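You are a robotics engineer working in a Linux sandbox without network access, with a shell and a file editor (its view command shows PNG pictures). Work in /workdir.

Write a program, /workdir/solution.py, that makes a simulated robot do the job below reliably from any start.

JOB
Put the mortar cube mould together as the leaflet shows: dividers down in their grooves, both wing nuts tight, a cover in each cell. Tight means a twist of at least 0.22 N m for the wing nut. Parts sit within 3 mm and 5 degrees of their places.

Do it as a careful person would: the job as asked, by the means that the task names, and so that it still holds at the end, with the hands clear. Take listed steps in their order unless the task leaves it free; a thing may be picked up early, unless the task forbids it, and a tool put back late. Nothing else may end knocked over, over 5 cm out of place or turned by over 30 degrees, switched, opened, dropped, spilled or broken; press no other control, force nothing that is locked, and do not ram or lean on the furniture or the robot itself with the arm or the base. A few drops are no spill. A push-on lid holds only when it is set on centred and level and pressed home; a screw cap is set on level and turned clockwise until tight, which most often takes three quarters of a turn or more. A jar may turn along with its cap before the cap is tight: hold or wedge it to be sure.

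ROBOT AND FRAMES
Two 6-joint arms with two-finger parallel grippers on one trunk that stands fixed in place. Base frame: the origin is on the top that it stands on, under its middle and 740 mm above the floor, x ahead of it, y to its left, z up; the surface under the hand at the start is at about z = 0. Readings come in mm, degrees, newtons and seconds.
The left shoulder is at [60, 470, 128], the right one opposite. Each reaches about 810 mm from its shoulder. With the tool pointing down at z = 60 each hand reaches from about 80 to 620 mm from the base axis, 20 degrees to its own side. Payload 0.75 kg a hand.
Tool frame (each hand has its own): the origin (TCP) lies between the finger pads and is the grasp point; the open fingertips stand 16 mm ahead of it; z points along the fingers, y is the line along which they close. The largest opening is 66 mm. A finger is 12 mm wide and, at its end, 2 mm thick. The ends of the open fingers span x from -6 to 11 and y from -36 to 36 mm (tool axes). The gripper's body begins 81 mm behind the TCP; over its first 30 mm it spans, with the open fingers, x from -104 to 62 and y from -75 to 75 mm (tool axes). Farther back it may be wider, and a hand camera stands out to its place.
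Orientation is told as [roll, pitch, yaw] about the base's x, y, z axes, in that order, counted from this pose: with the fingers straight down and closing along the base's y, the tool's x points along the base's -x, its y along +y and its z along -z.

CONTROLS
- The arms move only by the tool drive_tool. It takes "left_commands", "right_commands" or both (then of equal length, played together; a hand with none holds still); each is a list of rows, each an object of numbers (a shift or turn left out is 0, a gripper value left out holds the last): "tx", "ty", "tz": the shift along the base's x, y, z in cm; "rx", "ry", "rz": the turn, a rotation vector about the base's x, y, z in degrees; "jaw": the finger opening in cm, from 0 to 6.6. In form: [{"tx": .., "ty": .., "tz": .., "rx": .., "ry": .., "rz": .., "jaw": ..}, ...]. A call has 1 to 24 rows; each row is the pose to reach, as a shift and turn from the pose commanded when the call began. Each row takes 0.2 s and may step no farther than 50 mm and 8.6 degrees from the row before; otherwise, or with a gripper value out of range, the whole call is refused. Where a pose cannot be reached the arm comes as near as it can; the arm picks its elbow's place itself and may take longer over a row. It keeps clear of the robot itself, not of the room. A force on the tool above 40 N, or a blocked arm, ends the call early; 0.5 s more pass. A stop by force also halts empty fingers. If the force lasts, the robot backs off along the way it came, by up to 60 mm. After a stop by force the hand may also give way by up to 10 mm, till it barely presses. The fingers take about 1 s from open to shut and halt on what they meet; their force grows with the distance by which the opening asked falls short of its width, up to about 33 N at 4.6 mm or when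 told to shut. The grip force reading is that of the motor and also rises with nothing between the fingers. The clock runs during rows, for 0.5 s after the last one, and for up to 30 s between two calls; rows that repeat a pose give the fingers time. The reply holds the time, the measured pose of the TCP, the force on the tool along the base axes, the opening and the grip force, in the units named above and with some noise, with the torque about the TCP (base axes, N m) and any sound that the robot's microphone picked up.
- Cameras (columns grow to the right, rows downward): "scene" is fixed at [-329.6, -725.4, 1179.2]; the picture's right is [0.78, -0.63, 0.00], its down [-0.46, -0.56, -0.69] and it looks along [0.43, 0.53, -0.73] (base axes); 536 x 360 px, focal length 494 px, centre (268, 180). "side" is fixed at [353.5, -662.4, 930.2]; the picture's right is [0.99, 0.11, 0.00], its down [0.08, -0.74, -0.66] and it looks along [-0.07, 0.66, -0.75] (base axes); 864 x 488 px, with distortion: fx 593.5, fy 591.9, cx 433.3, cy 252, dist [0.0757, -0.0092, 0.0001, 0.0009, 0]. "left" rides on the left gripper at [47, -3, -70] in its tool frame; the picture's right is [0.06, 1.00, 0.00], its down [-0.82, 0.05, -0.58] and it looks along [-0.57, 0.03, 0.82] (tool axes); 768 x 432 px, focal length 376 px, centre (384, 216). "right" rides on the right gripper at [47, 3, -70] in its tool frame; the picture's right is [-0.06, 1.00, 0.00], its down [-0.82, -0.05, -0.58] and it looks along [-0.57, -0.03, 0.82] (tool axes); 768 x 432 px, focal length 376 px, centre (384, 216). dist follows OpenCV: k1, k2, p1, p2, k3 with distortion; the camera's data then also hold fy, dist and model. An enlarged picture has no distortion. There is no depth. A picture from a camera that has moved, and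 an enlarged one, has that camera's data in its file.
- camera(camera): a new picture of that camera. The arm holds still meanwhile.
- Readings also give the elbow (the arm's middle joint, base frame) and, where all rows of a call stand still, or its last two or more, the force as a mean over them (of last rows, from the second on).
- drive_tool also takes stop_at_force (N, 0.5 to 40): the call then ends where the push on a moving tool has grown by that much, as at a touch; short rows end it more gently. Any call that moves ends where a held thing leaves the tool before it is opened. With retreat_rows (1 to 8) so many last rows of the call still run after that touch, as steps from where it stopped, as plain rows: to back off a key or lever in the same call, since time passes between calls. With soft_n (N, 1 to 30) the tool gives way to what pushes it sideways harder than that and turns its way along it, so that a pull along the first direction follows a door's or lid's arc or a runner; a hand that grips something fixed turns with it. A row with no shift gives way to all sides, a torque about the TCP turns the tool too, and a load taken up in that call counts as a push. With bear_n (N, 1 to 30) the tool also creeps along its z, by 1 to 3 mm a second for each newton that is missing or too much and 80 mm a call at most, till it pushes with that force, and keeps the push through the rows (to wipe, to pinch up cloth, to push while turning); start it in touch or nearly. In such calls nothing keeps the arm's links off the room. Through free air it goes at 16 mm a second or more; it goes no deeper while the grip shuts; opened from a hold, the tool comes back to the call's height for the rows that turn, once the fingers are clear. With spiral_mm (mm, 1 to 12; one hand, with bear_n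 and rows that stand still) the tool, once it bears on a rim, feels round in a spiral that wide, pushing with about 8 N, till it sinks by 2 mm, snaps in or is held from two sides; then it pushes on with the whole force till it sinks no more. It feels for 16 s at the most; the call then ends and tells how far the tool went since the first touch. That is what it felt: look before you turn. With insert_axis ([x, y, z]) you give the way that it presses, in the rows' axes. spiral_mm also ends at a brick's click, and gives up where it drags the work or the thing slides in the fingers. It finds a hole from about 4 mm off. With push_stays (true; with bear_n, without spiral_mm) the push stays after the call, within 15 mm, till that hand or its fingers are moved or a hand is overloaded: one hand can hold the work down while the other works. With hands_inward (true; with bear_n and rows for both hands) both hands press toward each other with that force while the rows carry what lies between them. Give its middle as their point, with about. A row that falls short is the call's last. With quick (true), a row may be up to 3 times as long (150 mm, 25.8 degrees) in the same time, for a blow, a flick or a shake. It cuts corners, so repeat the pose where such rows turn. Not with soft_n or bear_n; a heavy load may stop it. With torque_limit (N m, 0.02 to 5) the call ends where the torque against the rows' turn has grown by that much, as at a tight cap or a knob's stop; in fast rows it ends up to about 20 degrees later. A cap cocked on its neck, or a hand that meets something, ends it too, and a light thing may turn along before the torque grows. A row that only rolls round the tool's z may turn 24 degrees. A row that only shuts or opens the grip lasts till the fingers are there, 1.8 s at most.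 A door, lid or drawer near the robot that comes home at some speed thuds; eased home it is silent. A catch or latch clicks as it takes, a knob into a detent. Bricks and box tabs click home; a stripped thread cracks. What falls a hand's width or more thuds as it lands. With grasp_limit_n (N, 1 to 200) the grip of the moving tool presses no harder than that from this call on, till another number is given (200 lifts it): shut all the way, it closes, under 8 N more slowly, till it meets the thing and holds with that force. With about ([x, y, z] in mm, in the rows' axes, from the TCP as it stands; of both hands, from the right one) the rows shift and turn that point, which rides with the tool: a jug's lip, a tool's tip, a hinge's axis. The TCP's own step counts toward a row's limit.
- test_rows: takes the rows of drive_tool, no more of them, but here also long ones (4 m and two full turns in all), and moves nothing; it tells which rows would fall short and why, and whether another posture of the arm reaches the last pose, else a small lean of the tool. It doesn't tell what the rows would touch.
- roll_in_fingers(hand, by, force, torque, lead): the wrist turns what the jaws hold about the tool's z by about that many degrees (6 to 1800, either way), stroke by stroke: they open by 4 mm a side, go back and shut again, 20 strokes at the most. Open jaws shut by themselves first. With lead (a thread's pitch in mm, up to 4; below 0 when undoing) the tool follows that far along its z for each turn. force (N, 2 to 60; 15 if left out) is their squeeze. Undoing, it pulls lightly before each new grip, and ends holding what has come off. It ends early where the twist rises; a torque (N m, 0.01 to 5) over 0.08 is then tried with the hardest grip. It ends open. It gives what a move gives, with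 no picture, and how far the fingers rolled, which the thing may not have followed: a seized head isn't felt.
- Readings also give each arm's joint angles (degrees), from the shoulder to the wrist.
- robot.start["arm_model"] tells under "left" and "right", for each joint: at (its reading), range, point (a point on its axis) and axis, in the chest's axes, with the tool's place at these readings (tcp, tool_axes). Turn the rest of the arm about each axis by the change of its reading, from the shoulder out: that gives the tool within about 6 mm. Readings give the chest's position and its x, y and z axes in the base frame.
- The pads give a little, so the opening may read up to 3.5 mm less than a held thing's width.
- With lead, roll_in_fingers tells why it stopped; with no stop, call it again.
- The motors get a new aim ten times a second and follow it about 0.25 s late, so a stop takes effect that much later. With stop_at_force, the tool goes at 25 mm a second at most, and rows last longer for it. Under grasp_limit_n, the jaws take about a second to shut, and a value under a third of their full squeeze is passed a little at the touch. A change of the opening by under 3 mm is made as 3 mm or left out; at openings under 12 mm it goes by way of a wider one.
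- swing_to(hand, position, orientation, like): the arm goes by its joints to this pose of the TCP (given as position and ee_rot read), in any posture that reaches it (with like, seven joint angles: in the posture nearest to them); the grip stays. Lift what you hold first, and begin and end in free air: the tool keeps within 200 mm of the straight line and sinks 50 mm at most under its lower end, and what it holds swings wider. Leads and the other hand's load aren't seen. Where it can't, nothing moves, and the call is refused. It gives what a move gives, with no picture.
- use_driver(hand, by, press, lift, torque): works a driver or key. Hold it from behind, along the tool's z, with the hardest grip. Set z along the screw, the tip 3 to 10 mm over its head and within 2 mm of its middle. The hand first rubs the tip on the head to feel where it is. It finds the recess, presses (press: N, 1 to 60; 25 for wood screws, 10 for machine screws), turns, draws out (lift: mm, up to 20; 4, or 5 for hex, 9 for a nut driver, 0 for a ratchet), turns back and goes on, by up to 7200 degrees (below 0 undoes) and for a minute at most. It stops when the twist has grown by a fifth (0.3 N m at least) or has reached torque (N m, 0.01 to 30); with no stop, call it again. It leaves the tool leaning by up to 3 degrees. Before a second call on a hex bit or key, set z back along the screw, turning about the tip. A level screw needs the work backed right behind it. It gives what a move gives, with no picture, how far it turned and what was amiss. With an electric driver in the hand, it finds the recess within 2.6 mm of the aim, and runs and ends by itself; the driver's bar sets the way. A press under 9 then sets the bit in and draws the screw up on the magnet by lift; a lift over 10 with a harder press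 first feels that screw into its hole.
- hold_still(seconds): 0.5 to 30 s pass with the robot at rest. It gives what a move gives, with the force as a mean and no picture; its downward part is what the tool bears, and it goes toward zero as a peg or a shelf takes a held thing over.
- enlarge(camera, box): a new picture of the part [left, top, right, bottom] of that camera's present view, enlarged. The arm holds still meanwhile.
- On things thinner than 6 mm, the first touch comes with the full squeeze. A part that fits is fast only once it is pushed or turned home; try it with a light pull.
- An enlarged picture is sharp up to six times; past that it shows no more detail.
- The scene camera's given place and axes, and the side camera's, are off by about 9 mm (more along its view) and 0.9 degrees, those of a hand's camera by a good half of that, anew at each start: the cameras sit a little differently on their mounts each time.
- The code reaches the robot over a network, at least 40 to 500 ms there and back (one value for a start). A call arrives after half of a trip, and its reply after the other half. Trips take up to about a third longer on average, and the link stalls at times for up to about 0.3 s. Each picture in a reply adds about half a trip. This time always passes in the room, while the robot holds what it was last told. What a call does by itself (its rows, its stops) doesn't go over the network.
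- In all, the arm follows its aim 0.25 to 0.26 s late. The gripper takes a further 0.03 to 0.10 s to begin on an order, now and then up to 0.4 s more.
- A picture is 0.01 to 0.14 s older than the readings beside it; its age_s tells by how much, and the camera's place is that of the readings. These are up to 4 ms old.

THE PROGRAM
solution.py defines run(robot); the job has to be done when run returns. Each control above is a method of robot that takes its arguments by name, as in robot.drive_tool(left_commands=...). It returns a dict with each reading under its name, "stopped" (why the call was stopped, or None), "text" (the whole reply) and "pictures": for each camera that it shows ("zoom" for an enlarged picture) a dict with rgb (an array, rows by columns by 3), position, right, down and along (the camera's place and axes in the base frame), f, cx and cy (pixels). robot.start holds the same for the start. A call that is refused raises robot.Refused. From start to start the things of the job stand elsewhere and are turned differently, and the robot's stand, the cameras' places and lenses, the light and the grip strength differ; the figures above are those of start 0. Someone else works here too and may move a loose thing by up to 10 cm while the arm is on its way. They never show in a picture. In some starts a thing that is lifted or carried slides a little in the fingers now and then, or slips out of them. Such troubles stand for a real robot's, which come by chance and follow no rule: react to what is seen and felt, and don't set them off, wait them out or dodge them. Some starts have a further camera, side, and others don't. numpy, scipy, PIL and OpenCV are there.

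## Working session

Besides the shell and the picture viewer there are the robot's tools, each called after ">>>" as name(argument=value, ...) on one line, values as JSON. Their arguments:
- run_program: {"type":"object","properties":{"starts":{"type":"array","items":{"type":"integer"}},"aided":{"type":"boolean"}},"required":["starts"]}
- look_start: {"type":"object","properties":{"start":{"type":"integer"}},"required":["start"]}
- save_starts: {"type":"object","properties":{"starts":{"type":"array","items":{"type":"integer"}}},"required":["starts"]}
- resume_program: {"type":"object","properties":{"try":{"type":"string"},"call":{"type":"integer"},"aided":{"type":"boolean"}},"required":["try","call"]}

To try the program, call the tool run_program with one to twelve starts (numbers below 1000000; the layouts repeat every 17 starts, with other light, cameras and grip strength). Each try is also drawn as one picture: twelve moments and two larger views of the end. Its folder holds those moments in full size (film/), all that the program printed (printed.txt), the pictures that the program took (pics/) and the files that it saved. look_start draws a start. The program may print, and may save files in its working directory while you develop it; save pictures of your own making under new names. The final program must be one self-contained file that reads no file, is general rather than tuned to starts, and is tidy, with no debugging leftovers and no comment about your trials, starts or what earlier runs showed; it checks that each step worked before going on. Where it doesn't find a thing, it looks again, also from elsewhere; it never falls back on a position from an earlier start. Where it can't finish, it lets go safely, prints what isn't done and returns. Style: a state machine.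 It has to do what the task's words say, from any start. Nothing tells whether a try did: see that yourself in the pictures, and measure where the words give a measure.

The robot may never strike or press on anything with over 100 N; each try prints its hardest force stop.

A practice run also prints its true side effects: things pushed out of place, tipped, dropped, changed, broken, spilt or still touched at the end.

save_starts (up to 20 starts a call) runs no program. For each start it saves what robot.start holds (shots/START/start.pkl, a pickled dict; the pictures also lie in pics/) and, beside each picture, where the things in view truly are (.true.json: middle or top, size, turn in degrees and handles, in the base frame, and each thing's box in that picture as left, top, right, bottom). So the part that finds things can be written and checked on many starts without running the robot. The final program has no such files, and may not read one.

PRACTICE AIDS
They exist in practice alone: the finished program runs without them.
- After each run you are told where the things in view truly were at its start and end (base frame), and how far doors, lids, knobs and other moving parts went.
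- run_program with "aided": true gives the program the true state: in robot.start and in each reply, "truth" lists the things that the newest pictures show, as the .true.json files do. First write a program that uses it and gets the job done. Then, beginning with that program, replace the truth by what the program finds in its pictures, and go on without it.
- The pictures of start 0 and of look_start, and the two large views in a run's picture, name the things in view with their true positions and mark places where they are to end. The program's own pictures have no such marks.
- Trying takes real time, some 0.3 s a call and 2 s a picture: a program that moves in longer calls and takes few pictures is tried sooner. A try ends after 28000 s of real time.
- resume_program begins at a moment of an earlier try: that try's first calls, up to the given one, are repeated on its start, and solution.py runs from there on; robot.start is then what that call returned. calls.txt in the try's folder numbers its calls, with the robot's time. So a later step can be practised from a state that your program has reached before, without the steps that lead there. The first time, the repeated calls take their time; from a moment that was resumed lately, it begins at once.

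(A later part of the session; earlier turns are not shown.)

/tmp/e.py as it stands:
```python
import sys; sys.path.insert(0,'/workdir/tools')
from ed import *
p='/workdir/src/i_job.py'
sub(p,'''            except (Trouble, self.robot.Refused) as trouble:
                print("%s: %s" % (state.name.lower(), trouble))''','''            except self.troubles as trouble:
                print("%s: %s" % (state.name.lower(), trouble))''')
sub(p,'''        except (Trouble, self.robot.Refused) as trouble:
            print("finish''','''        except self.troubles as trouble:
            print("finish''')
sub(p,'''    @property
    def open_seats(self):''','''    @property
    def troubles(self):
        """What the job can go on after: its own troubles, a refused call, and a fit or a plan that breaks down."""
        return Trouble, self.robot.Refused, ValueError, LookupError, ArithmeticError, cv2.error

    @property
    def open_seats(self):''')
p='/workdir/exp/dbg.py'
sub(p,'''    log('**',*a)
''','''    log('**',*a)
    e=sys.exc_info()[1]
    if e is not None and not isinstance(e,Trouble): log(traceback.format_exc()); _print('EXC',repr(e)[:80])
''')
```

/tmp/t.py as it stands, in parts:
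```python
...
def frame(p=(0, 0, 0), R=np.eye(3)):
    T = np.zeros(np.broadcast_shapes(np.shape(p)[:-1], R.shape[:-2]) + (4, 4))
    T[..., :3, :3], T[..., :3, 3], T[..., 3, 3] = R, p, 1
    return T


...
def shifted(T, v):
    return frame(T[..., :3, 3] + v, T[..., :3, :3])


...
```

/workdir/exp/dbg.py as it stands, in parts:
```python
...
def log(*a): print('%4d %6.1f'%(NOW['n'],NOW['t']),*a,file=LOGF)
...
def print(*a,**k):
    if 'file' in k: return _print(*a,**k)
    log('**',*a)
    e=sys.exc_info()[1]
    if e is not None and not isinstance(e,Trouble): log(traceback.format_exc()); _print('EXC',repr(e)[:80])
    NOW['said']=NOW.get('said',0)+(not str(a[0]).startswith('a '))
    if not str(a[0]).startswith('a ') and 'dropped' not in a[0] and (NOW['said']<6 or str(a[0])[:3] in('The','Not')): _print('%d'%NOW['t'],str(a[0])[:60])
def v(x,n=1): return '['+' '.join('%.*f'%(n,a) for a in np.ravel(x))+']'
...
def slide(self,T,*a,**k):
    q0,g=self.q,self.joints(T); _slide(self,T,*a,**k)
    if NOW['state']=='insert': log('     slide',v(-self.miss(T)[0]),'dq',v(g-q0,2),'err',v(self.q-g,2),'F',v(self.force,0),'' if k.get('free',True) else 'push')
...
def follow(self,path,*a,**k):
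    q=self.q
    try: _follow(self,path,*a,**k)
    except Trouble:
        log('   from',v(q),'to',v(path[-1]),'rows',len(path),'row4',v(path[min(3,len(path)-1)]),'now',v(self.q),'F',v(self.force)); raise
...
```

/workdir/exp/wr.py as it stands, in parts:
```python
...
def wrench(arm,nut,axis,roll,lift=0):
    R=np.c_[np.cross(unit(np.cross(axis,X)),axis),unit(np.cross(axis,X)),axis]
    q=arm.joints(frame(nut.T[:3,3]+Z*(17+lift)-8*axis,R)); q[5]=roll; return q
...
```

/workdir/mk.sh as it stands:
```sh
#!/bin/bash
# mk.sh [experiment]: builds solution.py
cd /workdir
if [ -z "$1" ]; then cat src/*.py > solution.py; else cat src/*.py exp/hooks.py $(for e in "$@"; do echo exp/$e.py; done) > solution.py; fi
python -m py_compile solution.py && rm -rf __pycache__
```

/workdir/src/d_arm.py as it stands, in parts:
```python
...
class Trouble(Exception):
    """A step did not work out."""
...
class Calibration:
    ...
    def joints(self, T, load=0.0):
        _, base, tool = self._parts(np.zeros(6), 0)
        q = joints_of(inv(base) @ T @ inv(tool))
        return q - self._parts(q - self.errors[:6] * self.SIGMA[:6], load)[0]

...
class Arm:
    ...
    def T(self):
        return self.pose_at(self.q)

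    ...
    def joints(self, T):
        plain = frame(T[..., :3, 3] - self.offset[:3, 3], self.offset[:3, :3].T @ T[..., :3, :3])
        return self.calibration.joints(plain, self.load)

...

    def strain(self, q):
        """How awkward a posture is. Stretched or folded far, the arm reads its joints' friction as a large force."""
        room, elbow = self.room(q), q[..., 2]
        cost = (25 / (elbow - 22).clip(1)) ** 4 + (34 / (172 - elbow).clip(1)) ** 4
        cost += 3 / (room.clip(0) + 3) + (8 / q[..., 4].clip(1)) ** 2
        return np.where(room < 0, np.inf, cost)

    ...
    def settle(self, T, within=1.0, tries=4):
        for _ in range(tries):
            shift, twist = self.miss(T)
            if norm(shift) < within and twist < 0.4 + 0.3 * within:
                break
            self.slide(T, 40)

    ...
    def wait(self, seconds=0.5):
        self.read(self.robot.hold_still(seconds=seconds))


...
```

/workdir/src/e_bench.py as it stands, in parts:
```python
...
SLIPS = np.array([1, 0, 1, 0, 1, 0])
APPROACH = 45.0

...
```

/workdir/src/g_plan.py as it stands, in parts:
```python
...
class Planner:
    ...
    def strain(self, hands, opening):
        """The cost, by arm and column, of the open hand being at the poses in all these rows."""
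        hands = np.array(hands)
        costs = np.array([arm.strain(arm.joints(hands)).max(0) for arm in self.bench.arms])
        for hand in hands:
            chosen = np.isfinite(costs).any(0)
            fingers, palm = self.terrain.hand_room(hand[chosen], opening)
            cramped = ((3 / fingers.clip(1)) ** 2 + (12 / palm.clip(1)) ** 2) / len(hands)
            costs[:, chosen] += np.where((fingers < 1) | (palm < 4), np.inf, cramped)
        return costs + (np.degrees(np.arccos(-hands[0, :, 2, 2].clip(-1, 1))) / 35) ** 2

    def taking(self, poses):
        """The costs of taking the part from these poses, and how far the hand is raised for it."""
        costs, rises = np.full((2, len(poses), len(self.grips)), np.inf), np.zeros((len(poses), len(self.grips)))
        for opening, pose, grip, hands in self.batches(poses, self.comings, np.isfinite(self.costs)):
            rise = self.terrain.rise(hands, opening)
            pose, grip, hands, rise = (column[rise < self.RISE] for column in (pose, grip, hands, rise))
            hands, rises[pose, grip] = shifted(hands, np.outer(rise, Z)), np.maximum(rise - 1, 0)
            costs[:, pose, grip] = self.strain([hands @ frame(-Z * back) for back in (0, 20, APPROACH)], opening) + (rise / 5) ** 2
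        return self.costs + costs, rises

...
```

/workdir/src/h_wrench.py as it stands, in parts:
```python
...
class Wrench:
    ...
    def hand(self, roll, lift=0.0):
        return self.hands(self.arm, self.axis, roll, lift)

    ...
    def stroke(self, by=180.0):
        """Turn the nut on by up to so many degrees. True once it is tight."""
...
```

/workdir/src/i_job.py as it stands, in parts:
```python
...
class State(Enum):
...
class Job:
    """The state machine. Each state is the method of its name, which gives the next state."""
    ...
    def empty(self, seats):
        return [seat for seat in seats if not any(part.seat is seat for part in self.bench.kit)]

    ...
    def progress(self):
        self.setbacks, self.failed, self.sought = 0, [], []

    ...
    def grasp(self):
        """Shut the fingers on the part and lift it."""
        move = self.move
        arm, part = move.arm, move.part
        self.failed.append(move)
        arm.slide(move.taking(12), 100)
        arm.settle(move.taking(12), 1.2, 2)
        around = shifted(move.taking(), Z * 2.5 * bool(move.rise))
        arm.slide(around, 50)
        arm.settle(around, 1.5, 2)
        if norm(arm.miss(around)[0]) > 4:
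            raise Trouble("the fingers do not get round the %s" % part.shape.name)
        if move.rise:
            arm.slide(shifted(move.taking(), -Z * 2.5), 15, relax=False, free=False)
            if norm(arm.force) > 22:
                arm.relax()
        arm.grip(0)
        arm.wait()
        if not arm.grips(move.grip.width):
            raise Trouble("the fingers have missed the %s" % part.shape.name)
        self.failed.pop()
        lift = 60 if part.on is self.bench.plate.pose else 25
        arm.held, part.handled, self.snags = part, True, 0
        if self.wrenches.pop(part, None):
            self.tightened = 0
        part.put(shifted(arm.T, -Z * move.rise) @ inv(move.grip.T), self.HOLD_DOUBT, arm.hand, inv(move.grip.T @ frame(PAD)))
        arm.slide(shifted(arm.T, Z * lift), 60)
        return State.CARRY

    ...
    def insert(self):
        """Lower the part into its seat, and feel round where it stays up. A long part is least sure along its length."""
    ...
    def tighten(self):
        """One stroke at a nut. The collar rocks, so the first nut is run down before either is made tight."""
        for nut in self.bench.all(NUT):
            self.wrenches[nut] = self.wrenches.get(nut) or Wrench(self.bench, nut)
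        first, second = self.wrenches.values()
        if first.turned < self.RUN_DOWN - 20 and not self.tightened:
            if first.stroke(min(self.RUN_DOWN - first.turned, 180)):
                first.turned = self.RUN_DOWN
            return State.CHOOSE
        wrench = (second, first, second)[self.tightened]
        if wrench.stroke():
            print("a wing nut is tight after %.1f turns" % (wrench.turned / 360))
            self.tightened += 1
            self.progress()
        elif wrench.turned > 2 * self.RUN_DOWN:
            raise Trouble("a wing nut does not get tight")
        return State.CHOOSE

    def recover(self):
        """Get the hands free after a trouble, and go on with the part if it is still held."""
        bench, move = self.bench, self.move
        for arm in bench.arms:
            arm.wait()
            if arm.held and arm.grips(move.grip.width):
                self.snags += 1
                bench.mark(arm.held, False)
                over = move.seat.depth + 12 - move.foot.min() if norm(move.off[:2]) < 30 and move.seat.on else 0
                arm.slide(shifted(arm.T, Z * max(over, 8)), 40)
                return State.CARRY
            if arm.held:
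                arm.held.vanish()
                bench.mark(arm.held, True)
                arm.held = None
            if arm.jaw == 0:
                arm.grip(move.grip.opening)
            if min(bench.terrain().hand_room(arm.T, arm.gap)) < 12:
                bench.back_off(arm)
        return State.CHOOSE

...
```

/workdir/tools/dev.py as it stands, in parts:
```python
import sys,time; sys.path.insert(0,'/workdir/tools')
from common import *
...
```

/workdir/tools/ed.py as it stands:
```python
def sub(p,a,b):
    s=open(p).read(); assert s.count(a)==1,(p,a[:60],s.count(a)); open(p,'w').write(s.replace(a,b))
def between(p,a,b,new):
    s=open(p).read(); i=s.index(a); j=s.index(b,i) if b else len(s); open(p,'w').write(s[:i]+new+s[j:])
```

```bash
cd /workdir; cat > exp/r.py <<'E'
RESUME='/workdir/runs/057_start197/job_0129_carry.pkl'
def carry_(self):
    a=self.move.arm
    def show(t): log(t,'q',v(a.q,1),'F',v(a.force,0),'z %.0f'%a.T[2,3],(a.stopped or '')[:18])
    def leg(d2,d3,n):
        q=a.q; path=[q+s*np.array([0,d2,d3,0,-d2-d3,0]) for s in np.linspace(0,1,n+1)[1:]]
        a.follow(path,relax=False,expect_stop=True); show('%+.0f %+.0f n%d'%(d2,d3,n))
    a.wait(); show('start')
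    leg(-12,-3,20); leg(-10,-2.5,20)
    for r in (0.25,0.12,0.0,0.25,0.12,0.0):
        log('ratio',r)
        for n in (20,10):
            leg(12*r,12,n); leg(-8,-8*r,n); leg(-12*r,-12,n)
            leg(33-a.q[1],33-a.q[2],10)
    return State.DONE
Job.carry=carry_
Job.finish=lambda self:None
E
./mk.sh dbg r
```

```text
(no output)
```

>>> resume_program(try="057_start197", call=129)

```text
start 197: the program ran to its end; ended at 408 s after 51 calls; force stops 2, the hardest at 40 N; side effects: mould wall1 is still touched; picture: runs/059_start197/film.png
truly, at the start (base frame, mm): mould plate middle [212.0, 165.0, 49.0], turned 173.0 degrees; mould wall middle [449.0, 276.0, 25.0], turned -82.0 degrees; mould wall middle [480.0, -36.0, 25.0], turned 71.0 degrees; divider middle [310.0, 391.0, 31.0], turned -101.0 degrees; divider middle [303.0, 356.0, 31.0], turned -101.0 degrees; divider middle [296.0, 320.0, 31.0], turned -101.0 degrees; divider middle [289.0, 285.0, 31.0], turned -101.0 degrees; filling collar middle [230.0, 10.0, 10.0], turned -167.0 degrees; spacer middle [411.0, 126.0, 10.0], turned 7.0 degrees; spacer middle [362.0, -243.0, 10.0], turned 44.0 degrees; cell cover middle [408.0, 485.0, 20.0], turned 113.0 degrees; cell cover middle [283.0, 468.0, 20.0], turned 78.0 degrees; cell cover middle [508.0, 465.0, 20.0], turned 144.0 degrees; wing nut middle [217.0, -146.0, 9.0], turned 84.0 degrees; wing nut middle [298.0, -265.0, 9.0], turned 147.0 degrees; pier brick middle [438.0, -359.0, 17.0], turned 93.0 degrees
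truly, at the end (base frame, mm): mould plate middle [212.0, 165.0, 49.0], turned 173.0 degrees; mould wall middle [208.0, 133.0, 39.0], turned 173.0 degrees; mould wall middle [379.0, 38.0, 302.0], turned 59.0 degrees; divider middle [310.0, 391.0, 31.0], turned -101.0 degrees; divider middle [303.0, 356.0, 31.0], turned -101.0 degrees; divider middle [296.0, 320.0, 31.0], turned -101.0 degrees; divider middle [289.0, 285.0, 31.0], turned -101.0 degrees; filling collar middle [230.0, 10.0, 10.0], turned -167.0 degrees; spacer middle [411.0, 126.0, 10.0], turned 7.0 degrees; spacer middle [362.0, -243.0, 10.0], turned 44.0 degrees; cell cover middle [408.0, 485.0, 20.0], turned 113.0 degrees; cell cover middle [283.0, 468.0, 20.0], turned 78.0 degrees; cell cover middle [508.0, 465.0, 20.0], turned 144.0 degrees; wing nut middle [217.0, -146.0, 9.0], turned 84.0 degrees; wing nut middle [298.0, -265.0, 9.0], turned 147.0 degrees; keystone middle [474.0, -780.0, 36.0], turned -95.0 degrees
```

```bash
cd /workdir; cat $(ls -d runs/* | tail -1)/log.txt | grep -v "STOP" | cut -c12-130
```

```text
 start q [-44.3 55.4 36.0 -22.7 67.2 63.6] F [23 -20 -3] z 72 
 -12 -3 n20 q [-44.3 55.5 35.3 -22.6 68.4 63.4] F [-21 21 -6] z 75 stopped in row 4 (
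 -10 -2 n20 q [-44.3 55.4 35.8 -22.3 69.1 63.4] F [-16 18 -5] z 72 stopped in row 5 (
 ratio 0.25
 +3 +12 n20 q [-44.6 56.4 43.7 -23.9 54.4 63.6] F [8 -10 30] z 27 
 -8 -2 n20 q [-44.4 47.8 51.9 -22.7 60.5 64.7] F [23 -22 -7] z 62 
 -3 -12 n20 q [-44.4 44.1 41.6 -22.6 75.6 65.3] F [3 -2 -10] z 152 
 -11 -9 n10 q [-44.5 32.0 35.8 -22.1 93.7 66.1] F [6 -6 -8] z 291 
 +3 +12 n10 q [-44.6 34.6 48.1 -22.1 78.5 66.7] F [2 -2 4] z 207 
 -8 -2 n10 q [-44.6 26.8 46.3 -22.1 88.4 66.6] F [3 -5 -9] z 283 
 -3 -12 n10 q [-44.6 23.5 34.3 -21.9 103.7 66.3] F [-2 1 -12] z 364 
 +9 -1 n10 q [-44.7 33.9 31.1 -21.9 96.5 66.3] F [-20 20 -18] z 297 
 ratio 0.12
 +1 +12 n20 q [-44.7 35.7 42.7 -22.0 83.0 66.1] F [5 -5 5] z 225 
 -8 -1 n20 q [-44.7 27.0 42.4 -22.0 91.2 65.9] F [16 -16 3] z 301 
 -1 -12 n20 q [-44.8 25.0 32.3 -21.6 104.1 65.9] F [6 -5 -6] z 362 
 +8 +1 n10 q [-44.9 33.4 32.1 -21.7 96.0 66.0] F [4 -4 6] z 296 
 +1 +12 n10 q [-44.9 34.9 43.7 -21.7 82.5 66.0] F [5 -5 4] z 226 
 -8 -1 n10 q [-44.9 26.8 43.7 -21.8 91.1 66.1] F [4 -5 -9] z 296 
 -1 -12 n10 q [-45.1 25.1 31.7 -21.6 104.7 66.0] F [-2 1 -14] z 363 
 +8 +1 n10 q [-45.2 33.7 32.4 -21.6 96.2 66.0] F [-15 16 -14] z 291 
 ratio 0.0
 +0 +12 n20 q [-45.2 33.7 43.8 -21.6 83.9 66.1] F [16 -15 7] z 236 
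 -8 -0 n20 q [-45.4 25.4 44.6 -21.6 91.9 65.8] F [5 -5 -9] z 302 
 -0 -12 n20 q [-45.5 25.2 34.4 -21.3 102.9 65.8] F [-1 2 -15] z 349 
 +8 -1 n10 q [-45.6 32.6 31.4 -21.2 97.7 65.8] F [-19 20 -18] z 305 
 +0 +12 n10 q [-45.7 32.6 43.2 -21.1 85.4 66.0] F [13 -11 6] z 248 
 -8 -0 n10 q [-45.7 24.6 44.0 -21.0 93.3 66.0] F [6 -7 -5] z 310 
 -0 -12 n10 q [-45.7 24.2 35.5 -20.9 103.5 66.4] F [1 -1 -12] z 350 
 +9 -3 n10 q [-45.8 31.0 32.5 -20.5 97.6 66.5] F [-7 7 -6] z 312 
 ratio 0.25
 +3 +12 n20 q [-45.9 34.6 44.0 -20.7 82.9 66.9] F [4 -4 4] z 226 
 -8 -2 n20 q [-46.1 26.3 43.0 -20.6 92.5 66.8] F [2 -2 -11] z 301 
 -3 -12 n20 q [-46.2 23.5 30.5 -20.6 107.9 66.6] F [1 -1 -12] z 378 
 +10 +2 n10 q [-46.3 32.6 33.3 -20.6 95.6 66.6] F [3 -4 5] z 296 
 +3 +12 n10 q [-46.3 36.5 43.4 -20.7 81.6 66.7] F [3 -3 5] z 211 
 -8 -2 n10 q [-46.3 28.1 43.0 -20.7 90.8 66.6] F [1 -0 -12] z 287 
 -3 -12 n10 q [-46.4 23.7 33.3 -20.4 104.6 66.6] F [5 -5 -7] z 365 
 +9 -0 n10 q [-46.6 34.2 30.3 -20.2 97.1 66.6] F [-14 16 -13] z 295 
 ratio 0.12
 +1 +12 n20 q [-46.6 36.0 41.6 -20.3 83.7 66.6] F [5 -4 5] z 225 
 -8 -1 n20 q [-46.6 27.4 41.7 -20.2 92.4 66.6] F [2 -2 -10] z 298 
 -1 -12 n20 q [-46.5 24.9 31.3 -20.1 104.9 66.6] F [-3 2 -13] z 365 
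 +8 +2 n10 q [-46.6 34.3 31.1 -20.0 96.3 66.5] F [-1 0 -0] z 291 
 +1 +12 n10 q [-46.6 36.4 41.6 -20.1 83.5 66.4] F [2 -4 4] z 221 
 -8 -1 n10 q [-46.6 27.8 41.4 -20.1 91.8 66.2] F [11 -12 -1] z 297 
 -1 -12 n10 q [-46.5 26.1 30.8 -19.9 104.9 66.3] F [1 -3 -10] z 357 
 +7 +2 n10 q [-46.6 32.3 33.7 -19.6 95.3 66.3] F [3 -2 4] z 295 
 ratio 0.0
 +0 +12 n20 q [-46.6 32.6 45.3 -19.7 83.5 66.4] F [12 -14 6] z 236 
 -8 -0 n20 q [-46.6 24.8 45.7 -19.6 91.5 66.6] F [10 -10 -2] z 298 
 -0 -12 n20 q [-46.7 24.8 35.2 -19.4 103.0 66.7] F [-5 5 -15] z 346 
 +8 -2 n10 q [-46.7 32.5 32.5 -19.1 97.2 67.3] F [-19 21 -18] z 297 
 +0 +12 n10 q [-46.7 32.6 44.1 -19.2 85.3 67.3] F [13 -13 7] z 241 
 -8 -0 n10 q [-46.8 24.3 45.3 -19.0 92.8 67.0] F [6 -6 -8] z 304 
 -0 -12 n10 q [-46.8 24.2 36.2 -18.9 103.5 67.3] F [-1 1 -14] z 344 
 +9 -3 n10 q [-46.9 32.0 32.1 -18.7 98.8 67.4] F [-17 19 -17] z 303 
```

```bash
cd /workdir; cat > /tmp/e.py <<'E'
import sys; sys.path.insert(0,'/workdir/tools')
from ed import *
p='/workdir/src/d_arm.py'
sub(p,'''    def strain(self, q):
        """How awkward a posture is. Stretched or folded far, the arm reads its joints' friction as a large force."""
        room, elbow = self.room(q), q[..., 2]
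        cost = (25 / (elbow - 22).clip(1)) ** 4''','''    def strain(self, q, load=0.0):
        """How awkward a posture is. Stretched or folded far, the arm reads its joints' friction as a large force."""
        room, elbow = self.room(q), q[..., 2]
        cost = (25 / (elbow - 22 - load / 2).clip(1)) ** 4''')
p='/workdir/src/g_plan.py'
sub(p,'''arm.strain(arm.joints(hands)).max(0) for''','''arm.strain(arm.joints(hands), self.part.shape.weight).max(0) for''')
sub(p,'''            costs[:, pose, grip] = self.strain([hands @ frame(-Z * back) for back in (0, 20, APPROACH)], opening) + (rise / 5) ** 2
''','''            passed = [hands @ frame(-Z * back) for back in (0, 20, APPROACH)] + [shifted(hands, Z * LIFT)]
            costs[:, pose, grip] = self.strain(passed, opening) + (rise / 5) ** 2
''')
sub('/workdir/src/e_bench.py','APPROACH = 45.0','APPROACH, LIFT = 45.0, 25.0')
sub('/workdir/src/i_job.py','self.bench.plate.pose else 25','self.bench.plate.pose else LIFT')
E
python /tmp/e.py; cat src/h_wrench.py; awk '$2>1380 && $2<1580' runs/057_start189/log.txt | grep -v TIGHTEN | sed 's/  */ /g' | cut -c1-170 | head -50
```

```text
# ---------------------------------------------------------------- turning a wing nut


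class Wrench:
    """Open fingers that stand astride a nut's wings and turn it by rolling, half a turn for each stroke."""

    GAP, PLAY, LIFT = 29.0, 55.0, 28.0
    TIGHT = 0.5
    ROLL = np.eye(6)[5]

    def __init__(self, bench, nut):
        self.bench, self.nut, self.turned = bench, nut, 0.0
        self.stud = nut.seat.poses[0, :2, 3]
        self.place(yaw_of(nut.pose.T))
        self.arm, self.axis, self.low, self.high = self.stance()

    def place(self, yaw):
        """Put the nut on its stud, as far down as it has been turned."""
        z, plate = max(THREAD_TOP - self.turned / 360 * PITCH, SPACER_TOP), self.bench.plate.pose
        self.nut.put(plate.T @ flat(*self.stud, yaw, z), (0.2, 0.2, 0.5, 0, 0, 10), plate)

    def hands(self, arm, axis, rolls, lift):
        """The hand's poses at these readings of its last joint, so many mm above the wings' middle."""
        across = unit(np.cross(axis, X))
        R = np.c_[np.cross(across, axis), across, axis] @ spin(Z, [0, 180])
        q = arm.joints(frame(self.nut.T[:3, 3] + Z * (17 + 15 * (1 + axis[2]) + lift) - 8 * axis, R)).mean(0)
        return arm.pose_at(q + np.multiply.outer(np.asarray(rolls) - q[5], self.ROLL))

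    def hand(self, roll, lift=0.0):
        return self.hands(self.arm, self.axis, roll, lift)

    def stance(self):
        """The arm, the tool's axis and the span of rolls that leave the most room."""
        terrain, rolls, stances = self.bench.terrain(but=self.nut), np.arange(-162.0, 163, 6), []
        ways = spin(Z, np.arange(0, 360, 30)) @ X
        axes = [-Z] + [spin(way, tilt) @ -Z for tilt in (7, 14, 21, 27, 32, 37) for way in ways]
        for arm, axis in itertools.product(self.bench.arms, axes):
            hands = np.array([self.hands(arm, axis, rolls, lift) for lift in (SPACER_TOP - THREAD_TOP, self.LIFT)])
            strain = arm.strain(arm.joints(hands) * (1 - self.ROLL)).max()
            if np.isfinite(strain):
                fingers, palm = terrain.hand_room(hands, self.GAP)
                runs, count = ndimage.label(((fingers > 1) & (palm > 10)).all(0))
                span = max((rolls[runs == k + 1] for k in range(count)), key=len, default=[0])
                if np.ptp(span) >= 215:
                    cost = (angle(axis, -Z) / 15) ** 2 + 2 * strain + (360 - np.ptp(span)) / 100
                    stances.append((cost, arm, axis, max(span[0], span[-1] - 300), span[-1]))
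        if not stances:
            raise Trouble("no room to turn a wing nut")
        return min(stances, key=lambda stance: stance[0])[1:]

    def square(self):
        """The roll at which the wings run midway between the fingers, and the roll to come down at."""
        rolls = self.low - 35 + np.arange(0, 180, 2)
        roll = rolls[np.argmin(np.abs(self.hand(rolls)[:, :3, 1] @ self.nut.T[:3, 0]))]
        return roll, max(roll + 15, self.low)

    def stroke(self, by=180.0):
        """Turn the nut on by up to so many degrees. True once it is tight."""
        bench, arm, nut = self.bench, self.arm, self.nut
        bench.travel(arm, self.hand(self.square()[1], self.LIFT), self.GAP)
        bench.look(arm, nut, (0.4, 0.4, 1, 0, 0, 12))
        if nut.lost or norm(nut.pose.T[:2, 3] - self.stud) > 3:
            raise Trouble("a wing nut is not seen on its stud")
        self.place(yaw_of(nut.pose.T))
        square, entry = self.square()
        if abs(entry - arm.q[5]) > 40:
            bench.travel(arm, self.hand(entry, self.LIFT))
        arm.slide(self.hand(entry, 20), 60)
        arm.settle(self.hand(entry, 20), 1.2, 2)
        arm.slide(self.hand(entry), 50)
        if arm.miss(self.hand(entry))[0][2] < -4:
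            raise Trouble("the fingers came down on a wing")
        tight = self.roll(min(square + self.PLAY + by, self.high))
        turned = max(arm.q[5] - square - self.PLAY, 0)
        self.turned += turned
        self.place(yaw_of(nut.pose.T) - turned)
        arm.send([arm.aim - 20 * self.ROLL])
        arm.slide(self.hand(arm.q[5], self.LIFT), 100)
        return tight

    def roll(self, end):
        """Roll on to this reading of the last joint, by small steps where it goes hard. True where the nut holds."""
        arm, easy, sweep = self.arm, 3, 360
        for _ in range(60):
            if easy >= 3:
                easy, aim = 0, arm.aim + min(end - arm.q[5], sweep) * self.ROLL
                if not arm.send([aim], expect_stop=True, torque_limit=0.3):
                    sweep = 30
                elif arm.twist < 0.3 and arm.q[5] > end - 5:
                    break
            arm.send([arm.aim + 3 * self.ROLL])
            arm.wait()
            easy = easy + 1 if arm.twist < 0.2 else 0
            if arm.twist > self.TIGHT:
                return True
            if arm.q[5] > end or norm(arm.miss(self.hand(arm.q[5]))[0]) > 7:
                break
        return False
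 810 1390.9 look#233 x1 r hand [-0.2 0.1 0.1 0.1 0.2 -0.1] sup [0.88 1703.34] 0.5s | wing nut [-0.3 0.1 0.2 0.0 0.0 -3.3] sup [0.93 232.08 0.92] gap 28.6 
 815 1403.0 roll r tilt 0 -86->133 of 134 twist 0.01 turned 537 False
 821 1416.7 look#234 x1 r hand [-0.0 -0.2 -0.1 -0.1 0.1 0.0] sup [0.88 1603.01] 0.6s | wing nut [0.2 -0.0 0.4 0.0 0.0 -5.2] sup [0.92 232.43 0.92] gap 28.6 
 825 1424.8 ** tighten: the fingers came down on a wing
 825 1424.8 RECOVER
 830 1431.8 look#235 x1 r hand [0.1 -0.2 -0.2 0.0 0.1 0.0] sup [0.87 1546.78] 0.6s | wing nut [0.3 0.0 0.5 0.0 0.0 0.2] sup [0.92 231.47 0.91] gap 28.6 
 834 1442.4 roll r tilt 0 -82->138 of 138 twist 0.05 turned 717 False
 840 1456.2 look#236 x1 r hand [-0.1 0.1 0.4 0.0 -0.0 0.0] sup [0.87 1503.03] 0.6s | wing nut [-0.3 -0.1 0.5 0.0 0.0 -7.0] sup [0.93 227.45 0.92] gap 28.6 
 845 1468.7 roll r tilt 0 -76->143 of 144 twist 0.12 turned 896 False
 851 1482.5 look#237 x1 r hand [-0.1 0.0 -0.3 0.0 -0.0 -0.0] sup [0.88 1601.16] 0.6s | wing nut [0.2 -0.0 0.6 0.0 0.0 -10.3] sup [0.94 227.54 0.94] gap 28.6 
 855 1491.3 ** tighten: the fingers came down on a wing
 855 1491.3 RECOVER
 860 1498.4 look#238 x1 r hand [0.3 0.0 0.3 0.0 -0.1 -0.2] sup [0.90 2491.52] 0.7s | wing nut [0.2 0.1 0.3 0.0 0.0 0.2] sup [0.95 231.52 0.94] gap 28.6 
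 863 1507.5 roll r tilt 0 -66->154 of 154 twist 0.04 turned 1075 False
 869 1521.2 look#239 x1 r hand [-0.3 -0.2 0.1 -0.0 0.1 -0.1] sup [0.89 2366.82] 0.7s | wing nut [-0.2 -0.1 0.3 0.0 0.0 -9.4] sup [0.91 233.61 0.90] gap 28.6 
 873 1529.6 ** tighten: the fingers came down on a wing
 873 1529.6 RECOVER
 878 1536.4 look#240 x1 r hand [0.0 -0.4 -0.1 -0.1 -0.0 -0.0] sup [0.89 2665.32] 0.7s | wing nut [-0.1 -0.3 0.4 0.0 0.0 0.1] sup [0.95 233.78 0.94] gap 28.6 
 881 1545.6 roll r tilt 0 -58->161 of 162 twist 0.02 turned 1255 False
 887 1559.3 look#241 x1 r hand [-0.1 0.2 0.1 0.1 0.0 0.1] sup [0.90 2519.92] 0.6s | wing nut [-0.0 0.2 0.5 0.0 0.0 -3.6] sup [0.95 230.56 0.95] gap 28.6 
 891 1567.4 ** tighten: the fingers came down on a wing
 891 1567.4 RECOVER
 896 1574.4 look#242 x1 r hand [-0.2 0.0 -0.7 -0.1 0.0 0.1] sup [0.89 2906.41] 0.7s | wing nut [-0.0 0.3 0.4 0.0 0.0 -0.0] sup [0.94 233.30 0.93] gap 28.6 
```

```bash
cd /workdir; cat > /tmp/e.py <<'E'
import sys; sys.path.insert(0,'/workdir/tools')
from ed import *
p='/workdir/src/h_wrench.py'
sub(p,'''        arm.slide(self.hand(entry), 50)
''','''        arm.slide(self.hand(entry), 50)
        arm.settle(self.hand(entry), 3, 1)
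''')
p='/workdir/src/i_job.py'
between(p,'''        if first.turned < self.RUN_DOWN - 20 and not self.tightened:''','''    def recover(self):''','''        if first.turned < self.RUN_DOWN - 20 and not self.tightened:
            if first.stroke(min(self.RUN_DOWN - first.turned, 180)):
                first.turned = self.RUN_DOWN
        elif (wrench := (second, first, second)[self.tightened]).stroke():
            print("a wing nut is tight after %.1f turns" % (wrench.turned / 360))
            self.tightened += 1
        elif wrench.turned > 2 * self.RUN_DOWN:
            raise Trouble("a wing nut does not get tight")
        if self.tightened > tightened or first.turned + second.turned > turned + 90:
            self.progress()
        else:
            self.setbacks += 1
        return State.CHOOSE

''')
sub(p,'''        first, second = self.wrenches.values()
''','''        first, second = self.wrenches.values()
        tightened, turned = self.tightened, first.turned + second.turned
''')
E
python /tmp/e.py; sed -n '/def tighten/,/def recover/p' src/i_job.py; awk '$2>810 && $2<1130' runs/057_start192/log.txt | grep -v "takes\|  slide\|route from\|RECOVER" | sed 's/  */ /g; s/hand \[[^]]*\] //' | cut -c1-200 | head -70
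```

```text
    def tighten(self):
        """One stroke at a nut. The collar rocks, so the first nut is run down before either is made tight."""
        for nut in self.bench.all(NUT):
            self.wrenches[nut] = self.wrenches.get(nut) or Wrench(self.bench, nut)
        first, second = self.wrenches.values()
        tightened, turned = self.tightened, first.turned + second.turned
        if first.turned < self.RUN_DOWN - 20 and not self.tightened:
            if first.stroke(min(self.RUN_DOWN - first.turned, 180)):
                first.turned = self.RUN_DOWN
        elif (wrench := (second, first, second)[self.tightened]).stroke():
            print("a wing nut is tight after %.1f turns" % (wrench.turned / 360))
            self.tightened += 1
        elif wrench.turned > 2 * self.RUN_DOWN:
            raise Trouble("a wing nut does not get tight")
        if self.tightened > tightened or first.turned + second.turned > turned + 90:
            self.progress()
        else:
            self.setbacks += 1
        return State.CHOOSE

    def recover(self):
 497 811.0 CHECK
 499 811.0 look#171 x1 l sup [0.91 5338.51] 1.2s | spacer [0.4 -0.1 0.2 0.5 -0.0 -0.0] sup [0.89 226.96 0.78] gap 37.6 
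 499 811.0 ** a spacer is in place
 502 830.5 plan wing nut right at [191 0 9] -> SPOT [276 -133 5] tilt 0/57 q3 95/103 cost 9.9 early 0 13.9s
 502 830.5 REACH
 506 845.4 look#172 x2 r sup [0.76 405.38] 0.3s | wing nut [0.6 6.9 -0.0 0.0 0.1 -0.3] sup [0.87 238.91 0.83] gap 57.8 
 506 845.4 ** reach: the wing nut has moved
 510 848.9 plan wing nut right at [197 2 9] -> SPOT [276 -133 5] tilt 0/57 q3 95/105 cost 9.9 early 0 13.2s
 510 848.9 REACH
 512 864.6 look#173 x1 r sup [0.75 379.54] 0.2s | wing nut [-0.3 0.2 -0.0 -0.0 0.1 -0.0] sup [0.87 232.94 0.84] gap 57.8 
 512 864.6 GRASP
 519 878.7 CARRY
 521 878.7 look#175 x1 r sup [0.76 442.81] 0.3s | wing nut [-0.1 -0.1 1.8 0.2 -0.1 0.5] sup [0.82 299.27 0.80] gap 42.9 
 522 878.7 plan wing nut right at [195 4 29] -> SPOT [276 -133 5] tilt 0/57 q3 94/104 cost 8.8 early 0 6.5s
 525 892.0 look#177 x1 r sup [0.77 761.44] 0.4s | wing nut [-0.6 -0.0 1.5 -0.9 -0.0 -0.0] sup [0.90 392.91 0.87] gap 42.9 
 525 892.0 SET_DOWN
 527 897.7 RELEASE
 531 902.9 look#178 x2 r sup [0.83 1041.02] 0.7s | wing nut [3.9 6.7 0.0 0.0 0.0 -1.4] sup [0.89 244.74 0.88] gap 58.1 
 533 902.9 plan wing nut right at [274 -137 0] -> seat [353 15 97] tilt 10/10 q3 112/64 cost 1.2 early 0 0.5s
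 533 902.9 REACH
 537 916.0 look#179 x1 r sup [0.94 239.34] 0.2s | wing nut [1.0 0.4 0.0 0.0 0.0 -0.4] sup [0.95 226.82 0.93] gap 58.1 
 537 916.0 GRASP
 542 927.0 CARRY
 544 927.0 look#181 x1 r sup [0.96 348.54] 0.3s | wing nut [-0.7 -0.1 0.5 -0.4 -0.2 -0.2] sup [0.96 346.46 0.96] gap 42.9 
 545 927.0 plan wing nut right at [277 -139 25] -> seat [353 15 97] tilt 10/10 q3 110/64 cost 0.7 early 0 0.0s
 548 934.2 look#183 x1 r sup [0.89 2940.11] 0.9s | wing nut [-0.1 -0.1 -0.1 -0.5 0.3 -0.2] sup [0.96 317.41 0.95] gap 42.9 
 548 934.2 INSERT
 552 938.6 look#185 x1 r sup [0.90 2923.70] 1.0s | wing nut [-0.1 -0.1 0.2 -0.3 0.1 -0.1] sup [0.95 322.92 0.95] gap 42.9 
 558 945.7 look#187 x1 r sup [0.90 2895.11] 0.9s | wing nut [-0.1 -0.1 0.1 -0.3 0.0 -0.1] sup [0.95 320.18 0.95] gap 42.9 
 560 950.1 entry [0.5 -0.2 2.4 -0.1 -0.1 -0.0]
 563 952.2 look#189 x1 r sup [0.89 2768.29] 1.0s | wing nut [0.3 -0.1 0.1 -0.2 -0.8 0.1] sup [0.96 307.28 0.95] gap 42.9 
 563 952.2 lower True [-0.3 -0.3 -0.3 0.5 -0.0 -0.0] F [5.9 7.6 14.7]
 563 952.2 RELEASE
 566 959.4 CHECK
 568 959.4 look#191 x1 r sup [0.87 3370.65] 1.0s | wing nut [-0.3 -0.0 -0.3 0.3 0.2 0.2] sup [0.94 469.05 0.93] gap 58.1 
 568 959.4 LOST wing nut [122 71 8] [0.16 146.40]
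 568 959.4 ** a wing nut is in place
 568 959.4 SEEK
 573 972.5 look#192 x1 r sup [0.48 403.29] 0.2s
 573 972.5 discover 0.9s [('wing nut', '[109 76 9]')] missing [] 
 575 972.5 plan wing nut right at [109 76 9] -> SPOT [216 -60 9] tilt 20/5 q3 71/108 cost 15.6 early 0 26.9s
 575 972.5 REACH
 578 1009.0 look#193 x3 r sup [0.00 156.85] 0.4s | wing nut [0.0 0.0 0.0 0.0 0.0 0.0] sup [0.00 156.85 0.00] gap 27.1 
 578 1009.0 LOST wing nut [109 76 9] [0.00 156.85]
 578 1009.0 discover 1.0s [('wing nut', '[147 161 9]')] missing [] 
 578 1009.0 ** reach: the wing nut has moved
 585 1052.2 plan wing nut left at [147 161 9] -> SPOT [190 38 9] tilt 10/5 q3 111/86 cost 15.3 early 0 25.4s
 585 1052.2 REACH
 587 1058.4 look#194 x1 l sup [0.91 308.68] 0.2s | wing nut [1.4 -1.7 -0.3 0.0 17.2 -0.7] sup [0.93 205.99 0.90] gap 26.7 
 587 1058.4 ** reach: the wing nut has moved
 591 1061.7 plan wing nut left at [148 159 9] -> SPOT [210 -43 5] tilt 17/57 q3 104/108 cost 12.6 early 0 5.7s
 591 1061.7 REACH
 593 1073.2 look#195 x1 l sup [0.85 199.05] 0.1s | wing nut [0.0 0.2 0.0 -0.0 -0.6 0.4] sup [0.85 199.05 0.81] gap 57.8 
 593 1073.2 GRASP
 599 1086.1 STOP drive_tool stopped in row 8 (left hand): the held thing left the tool; the commanded pose is now the measured one
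 599 1086.1 from [-71.1 20.5 104.8 -14.9 66.1 55.3] to [-71.1 17.9 103.4 -14.6 70.1 54.4] rows 6 row4 [-71.1 18.4 103.7 -14.6 69.4 54.6] now [-71.1 17.8 103.6 -14.3 70.0 54.3] F [1.2 -2.1 1.2]
 599 1086.1 ** grasp: the left hand was stopped: stopped in row 8 (left hand): the held thing left the tool; the commanded pose is now the measured one
 602 1090.5 SEEK
 609 1110.5 look#196 x1 r sup [0.88 1636.43] 0.3s
 610 1110.5 rummage wing nut [143 150 31] [131 144 9] up [0.26 0.97 0.00] yaw -17 free False 10s 
```

```bash
cd /workdir; awk '$2>620 && $2<700 || $2>920&& $2<1000' runs/057_start194/log.txt | grep -v "  slide\|route from\|RECOVER" | sed 's/  */ /g; s/hand \[[^]]*\] //' | cut -c1-170 | head -70
```

```text
 415 623.0 look#139 x1 r sup [0.87 4244.56] 1.0s | collar [0.4 0.1 -0.1 -0.2 0.1 -0.1] sup [0.95 806.48 0.92] gap 3.5 
 415 623.0 INSERT
 419 626.4 look#141 x1 r sup [0.87 4196.65] 1.1s | collar [-0.2 0.1 0.1 -0.3 -0.1 -0.2] sup [0.94 786.58 0.93] gap 3.5 
 421 629.9 entry [0.3 -0.2 33.2 0.2 -0.0 0.1]
 424 631.9 look#143 x1 r sup [0.86 4000.23] 1.0s | collar [0.0 0.1 0.0 -0.6 -0.0 -0.1] sup [0.95 808.28 0.93] gap 3.5 
 424 631.9 lower True [0.2 -0.2 25.7 0.1 0.3 0.1] F [-0.3 1.8 4.6]
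 424 631.9 RELEASE
 432 647.2 CHECK
 434 647.2 look#145 x2 r sup [0.86 4910.04] 2.1s | collar [-0.7 -0.4 8.2 0.2 4.9 0.0] sup [0.87 1364.90 0.84] gap 20.2 
 434 647.2 takes False [-0.7 -0.4 8.2 0.2 4.9 0. ]
 440 660.2 look#147 x2 r sup [0.87 9511.53] 2.2s | collar [-0.5 -0.4 8.1 0.2 4.9 0.1] sup [0.89 3179.77 0.87] gap 65.9 
 440 660.2 takes False [-0.5 -0.4 8.1 0.2 4.9 0.1]
 445 670.4 look#149 x1 r sup [0.86 6518.64] 1.1s | collar [-0.5 -0.5 8.3 0.1 4.9 -0.0] sup [0.94 1439.68 0.92] gap 65.9 
 445 670.4 takes False [-0.5 -0.5 8.3 0.1 4.9 -0. ]
 445 670.4 ** check: the collar does not sit right
 447 674.1 takes False [-0.5 -0.5 8.3 0.1 4.9 -0. ]
 452 686.7 plan collar left at [368 95 72] -> seat [368 94 64] tilt 5/0 q3 77/82 cost 1.0 early 24 0.2s
 452 686.7 REACH
 456 693.5 look#151 x1 l sup [0.87 5944.54] 1.0s | collar [-0.1 0.3 -0.4 0.2 0.2 0.1] sup [0.92 1586.04 0.88] gap 18.6 
 456 693.5 GRASP
 618 939.8 look#204 x3 r sup [0.58 1618.43] 1.5s | wing nut [-0.0 0.0 0.0 0.0 -0.0 0.0] sup [0.01 206.91 0.01] gap 26.9 
 618 939.8 LOST wing nut [510 -20 9] [0.01 206.91]
 618 939.8 discover 0.9s [] missing ['wing nut'] 
 618 939.8 ** reach: the wing nut is not where it was
 620 944.7 SEEK
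 623 949.6 look#205 x1 r sup [0.77 1565.40] 0.6s
 623 949.6 discover 1.0s [('wing nut', '[538 34 9]')] missing [] 
 623 949.6 takes False [183.2 170.9 -87.6 90. 3.2 3.2]
 628 967.8 plan wing nut left at [538 34 9] -> seat [371 221 97] tilt 30/60 q3 46/105 cost 12.6 early 0 6.3s
 628 967.8 REACH
 632 979.4 look#206 x1 l sup [0.91 254.14] 0.2s | wing nut [-1.7 0.2 -0.0 0.1 16.8 1.4] sup [0.91 254.14 0.89] gap 58.2 
 632 979.4 ** reach: the wing nut has moved
 635 984.9 takes False [130.8 212. -87.6 85.6 28.9 2.9]
 640 999.8 plan wing nut right at [538 36 9] -> SPOT [193 84 5] tilt 26/37 q3 48/89 cost 11.6 early 0 6.0s
 640 999.8 REACH
```

```bash
cd /workdir; cat > exp/r.py <<'E'
RESUME='/workdir/runs/057_start197/job_0114_choose.pkl'
UNTIL=lambda job: not job.empty(job.steps[0])
E
./mk.sh dbg r
```

```text
(no output)
```

>>> resume_program(try="057_start197", call=114)

```text
start 197: the program ran to its end; ended at 316 s after 67 calls; force stops 0; side effects: none; picture: runs/060_start197/film.png
truly, at the start (base frame, mm): mould plate middle [212.0, 165.0, 49.0], turned 173.0 degrees; mould wall middle [449.0, 276.0, 25.0], turned -82.0 degrees; mould wall middle [480.0, -36.0, 25.0], turned 71.0 degrees; divider middle [310.0, 391.0, 31.0], turned -101.0 degrees; divider middle [303.0, 356.0, 31.0], turned -101.0 degrees; divider middle [296.0, 320.0, 31.0], turned -101.0 degrees; divider middle [289.0, 285.0, 31.0], turned -101.0 degrees; filling collar middle [230.0, 10.0, 10.0], turned -167.0 degrees; spacer middle [411.0, 126.0, 10.0], turned 7.0 degrees; spacer middle [362.0, -243.0, 10.0], turned 44.0 degrees; cell cover middle [408.0, 485.0, 20.0], turned 113.0 degrees; cell cover middle [283.0, 468.0, 20.0], turned 78.0 degrees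; cell cover middle [508.0, 465.0, 20.0], turned 144.0 degrees; wing nut middle [217.0, -146.0, 9.0], turned 84.0 degrees; wing nut middle [298.0, -265.0, 9.0], turned 147.0 degrees; pier brick middle [438.0, -359.0, 17.0], turned 93.0 degrees
truly, at the end (base frame, mm): mould plate middle [212.0, 165.0, 49.0], turned 173.0 degrees; mould wall middle [208.0, 133.0, 39.0], turned 173.0 degrees; mould wall middle [217.0, 197.0, 39.0], turned -7.0 degrees; divider middle [310.0, 391.0, 31.0], turned -101.0 degrees; divider middle [303.0, 356.0, 31.0], turned -101.0 degrees; divider middle [296.0, 320.0, 31.0], turned -101.0 degrees; divider middle [289.0, 285.0, 31.0], turned -101.0 degrees; filling collar middle [230.0, 10.0, 10.0], turned -167.0 degrees; spacer middle [411.0, 126.0, 10.0], turned 7.0 degrees; spacer middle [362.0, -243.0, 10.0], turned 44.0 degrees; cell cover middle [408.0, 485.0, 20.0], turned 113.0 degrees; cell cover middle [283.0, 468.0, 20.0], turned 78.0 degrees; cell cover middle [508.0, 465.0, 20.0], turned 144.0 degrees; wing nut middle [217.0, -146.0, 9.0], turned 84.0 degrees; wing nut middle [298.0, -265.0, 9.0], turned 147.0 degrees; keystone middle [474.0, -780.0, 36.0], turned -95.0 degrees
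316 Not done: divider, divider, divider, divider, collar, spacer
```

```bash
cd /workdir; grep "plan\|\*\*" $(ls -d runs/* | tail -1)/log.txt | cut -c1-150
```

```text
 117  200.1   plan wall right at [498 -14 0] -> SPOT [430 -30 0] tilt 20/20 q3 61/79 cost 8.5 early 0 1.2s
 129  223.8   plan wall right at [498 -14 28] -> SPOT [430 -30 0] tilt 20/21 q3 57/80 cost 7.6 early 0 0.9s
 143  251.8   plan wall left at [430 -30 0] -> seat [236 221 14] tilt 30/30 q3 58/109 cost 2.8 early 0 0.2s
 157  274.1   plan wall left at [432 -32 35] -> seat [237 221 14] tilt 31/30 q3 56/109 cost 1.2 early 0 0.0s
 179  304.6 ** a wall is in place
 181  316.2 ** Not done: divider, divider, divider, divider, collar, spacer, spacer, wing nut, wing nut, cover, cover, cover, tightening the wing nuts
```

```bash
cd /workdir; ./mk.sh dbg; cp -r src backup/src_1200
```

```text
(no output)
```

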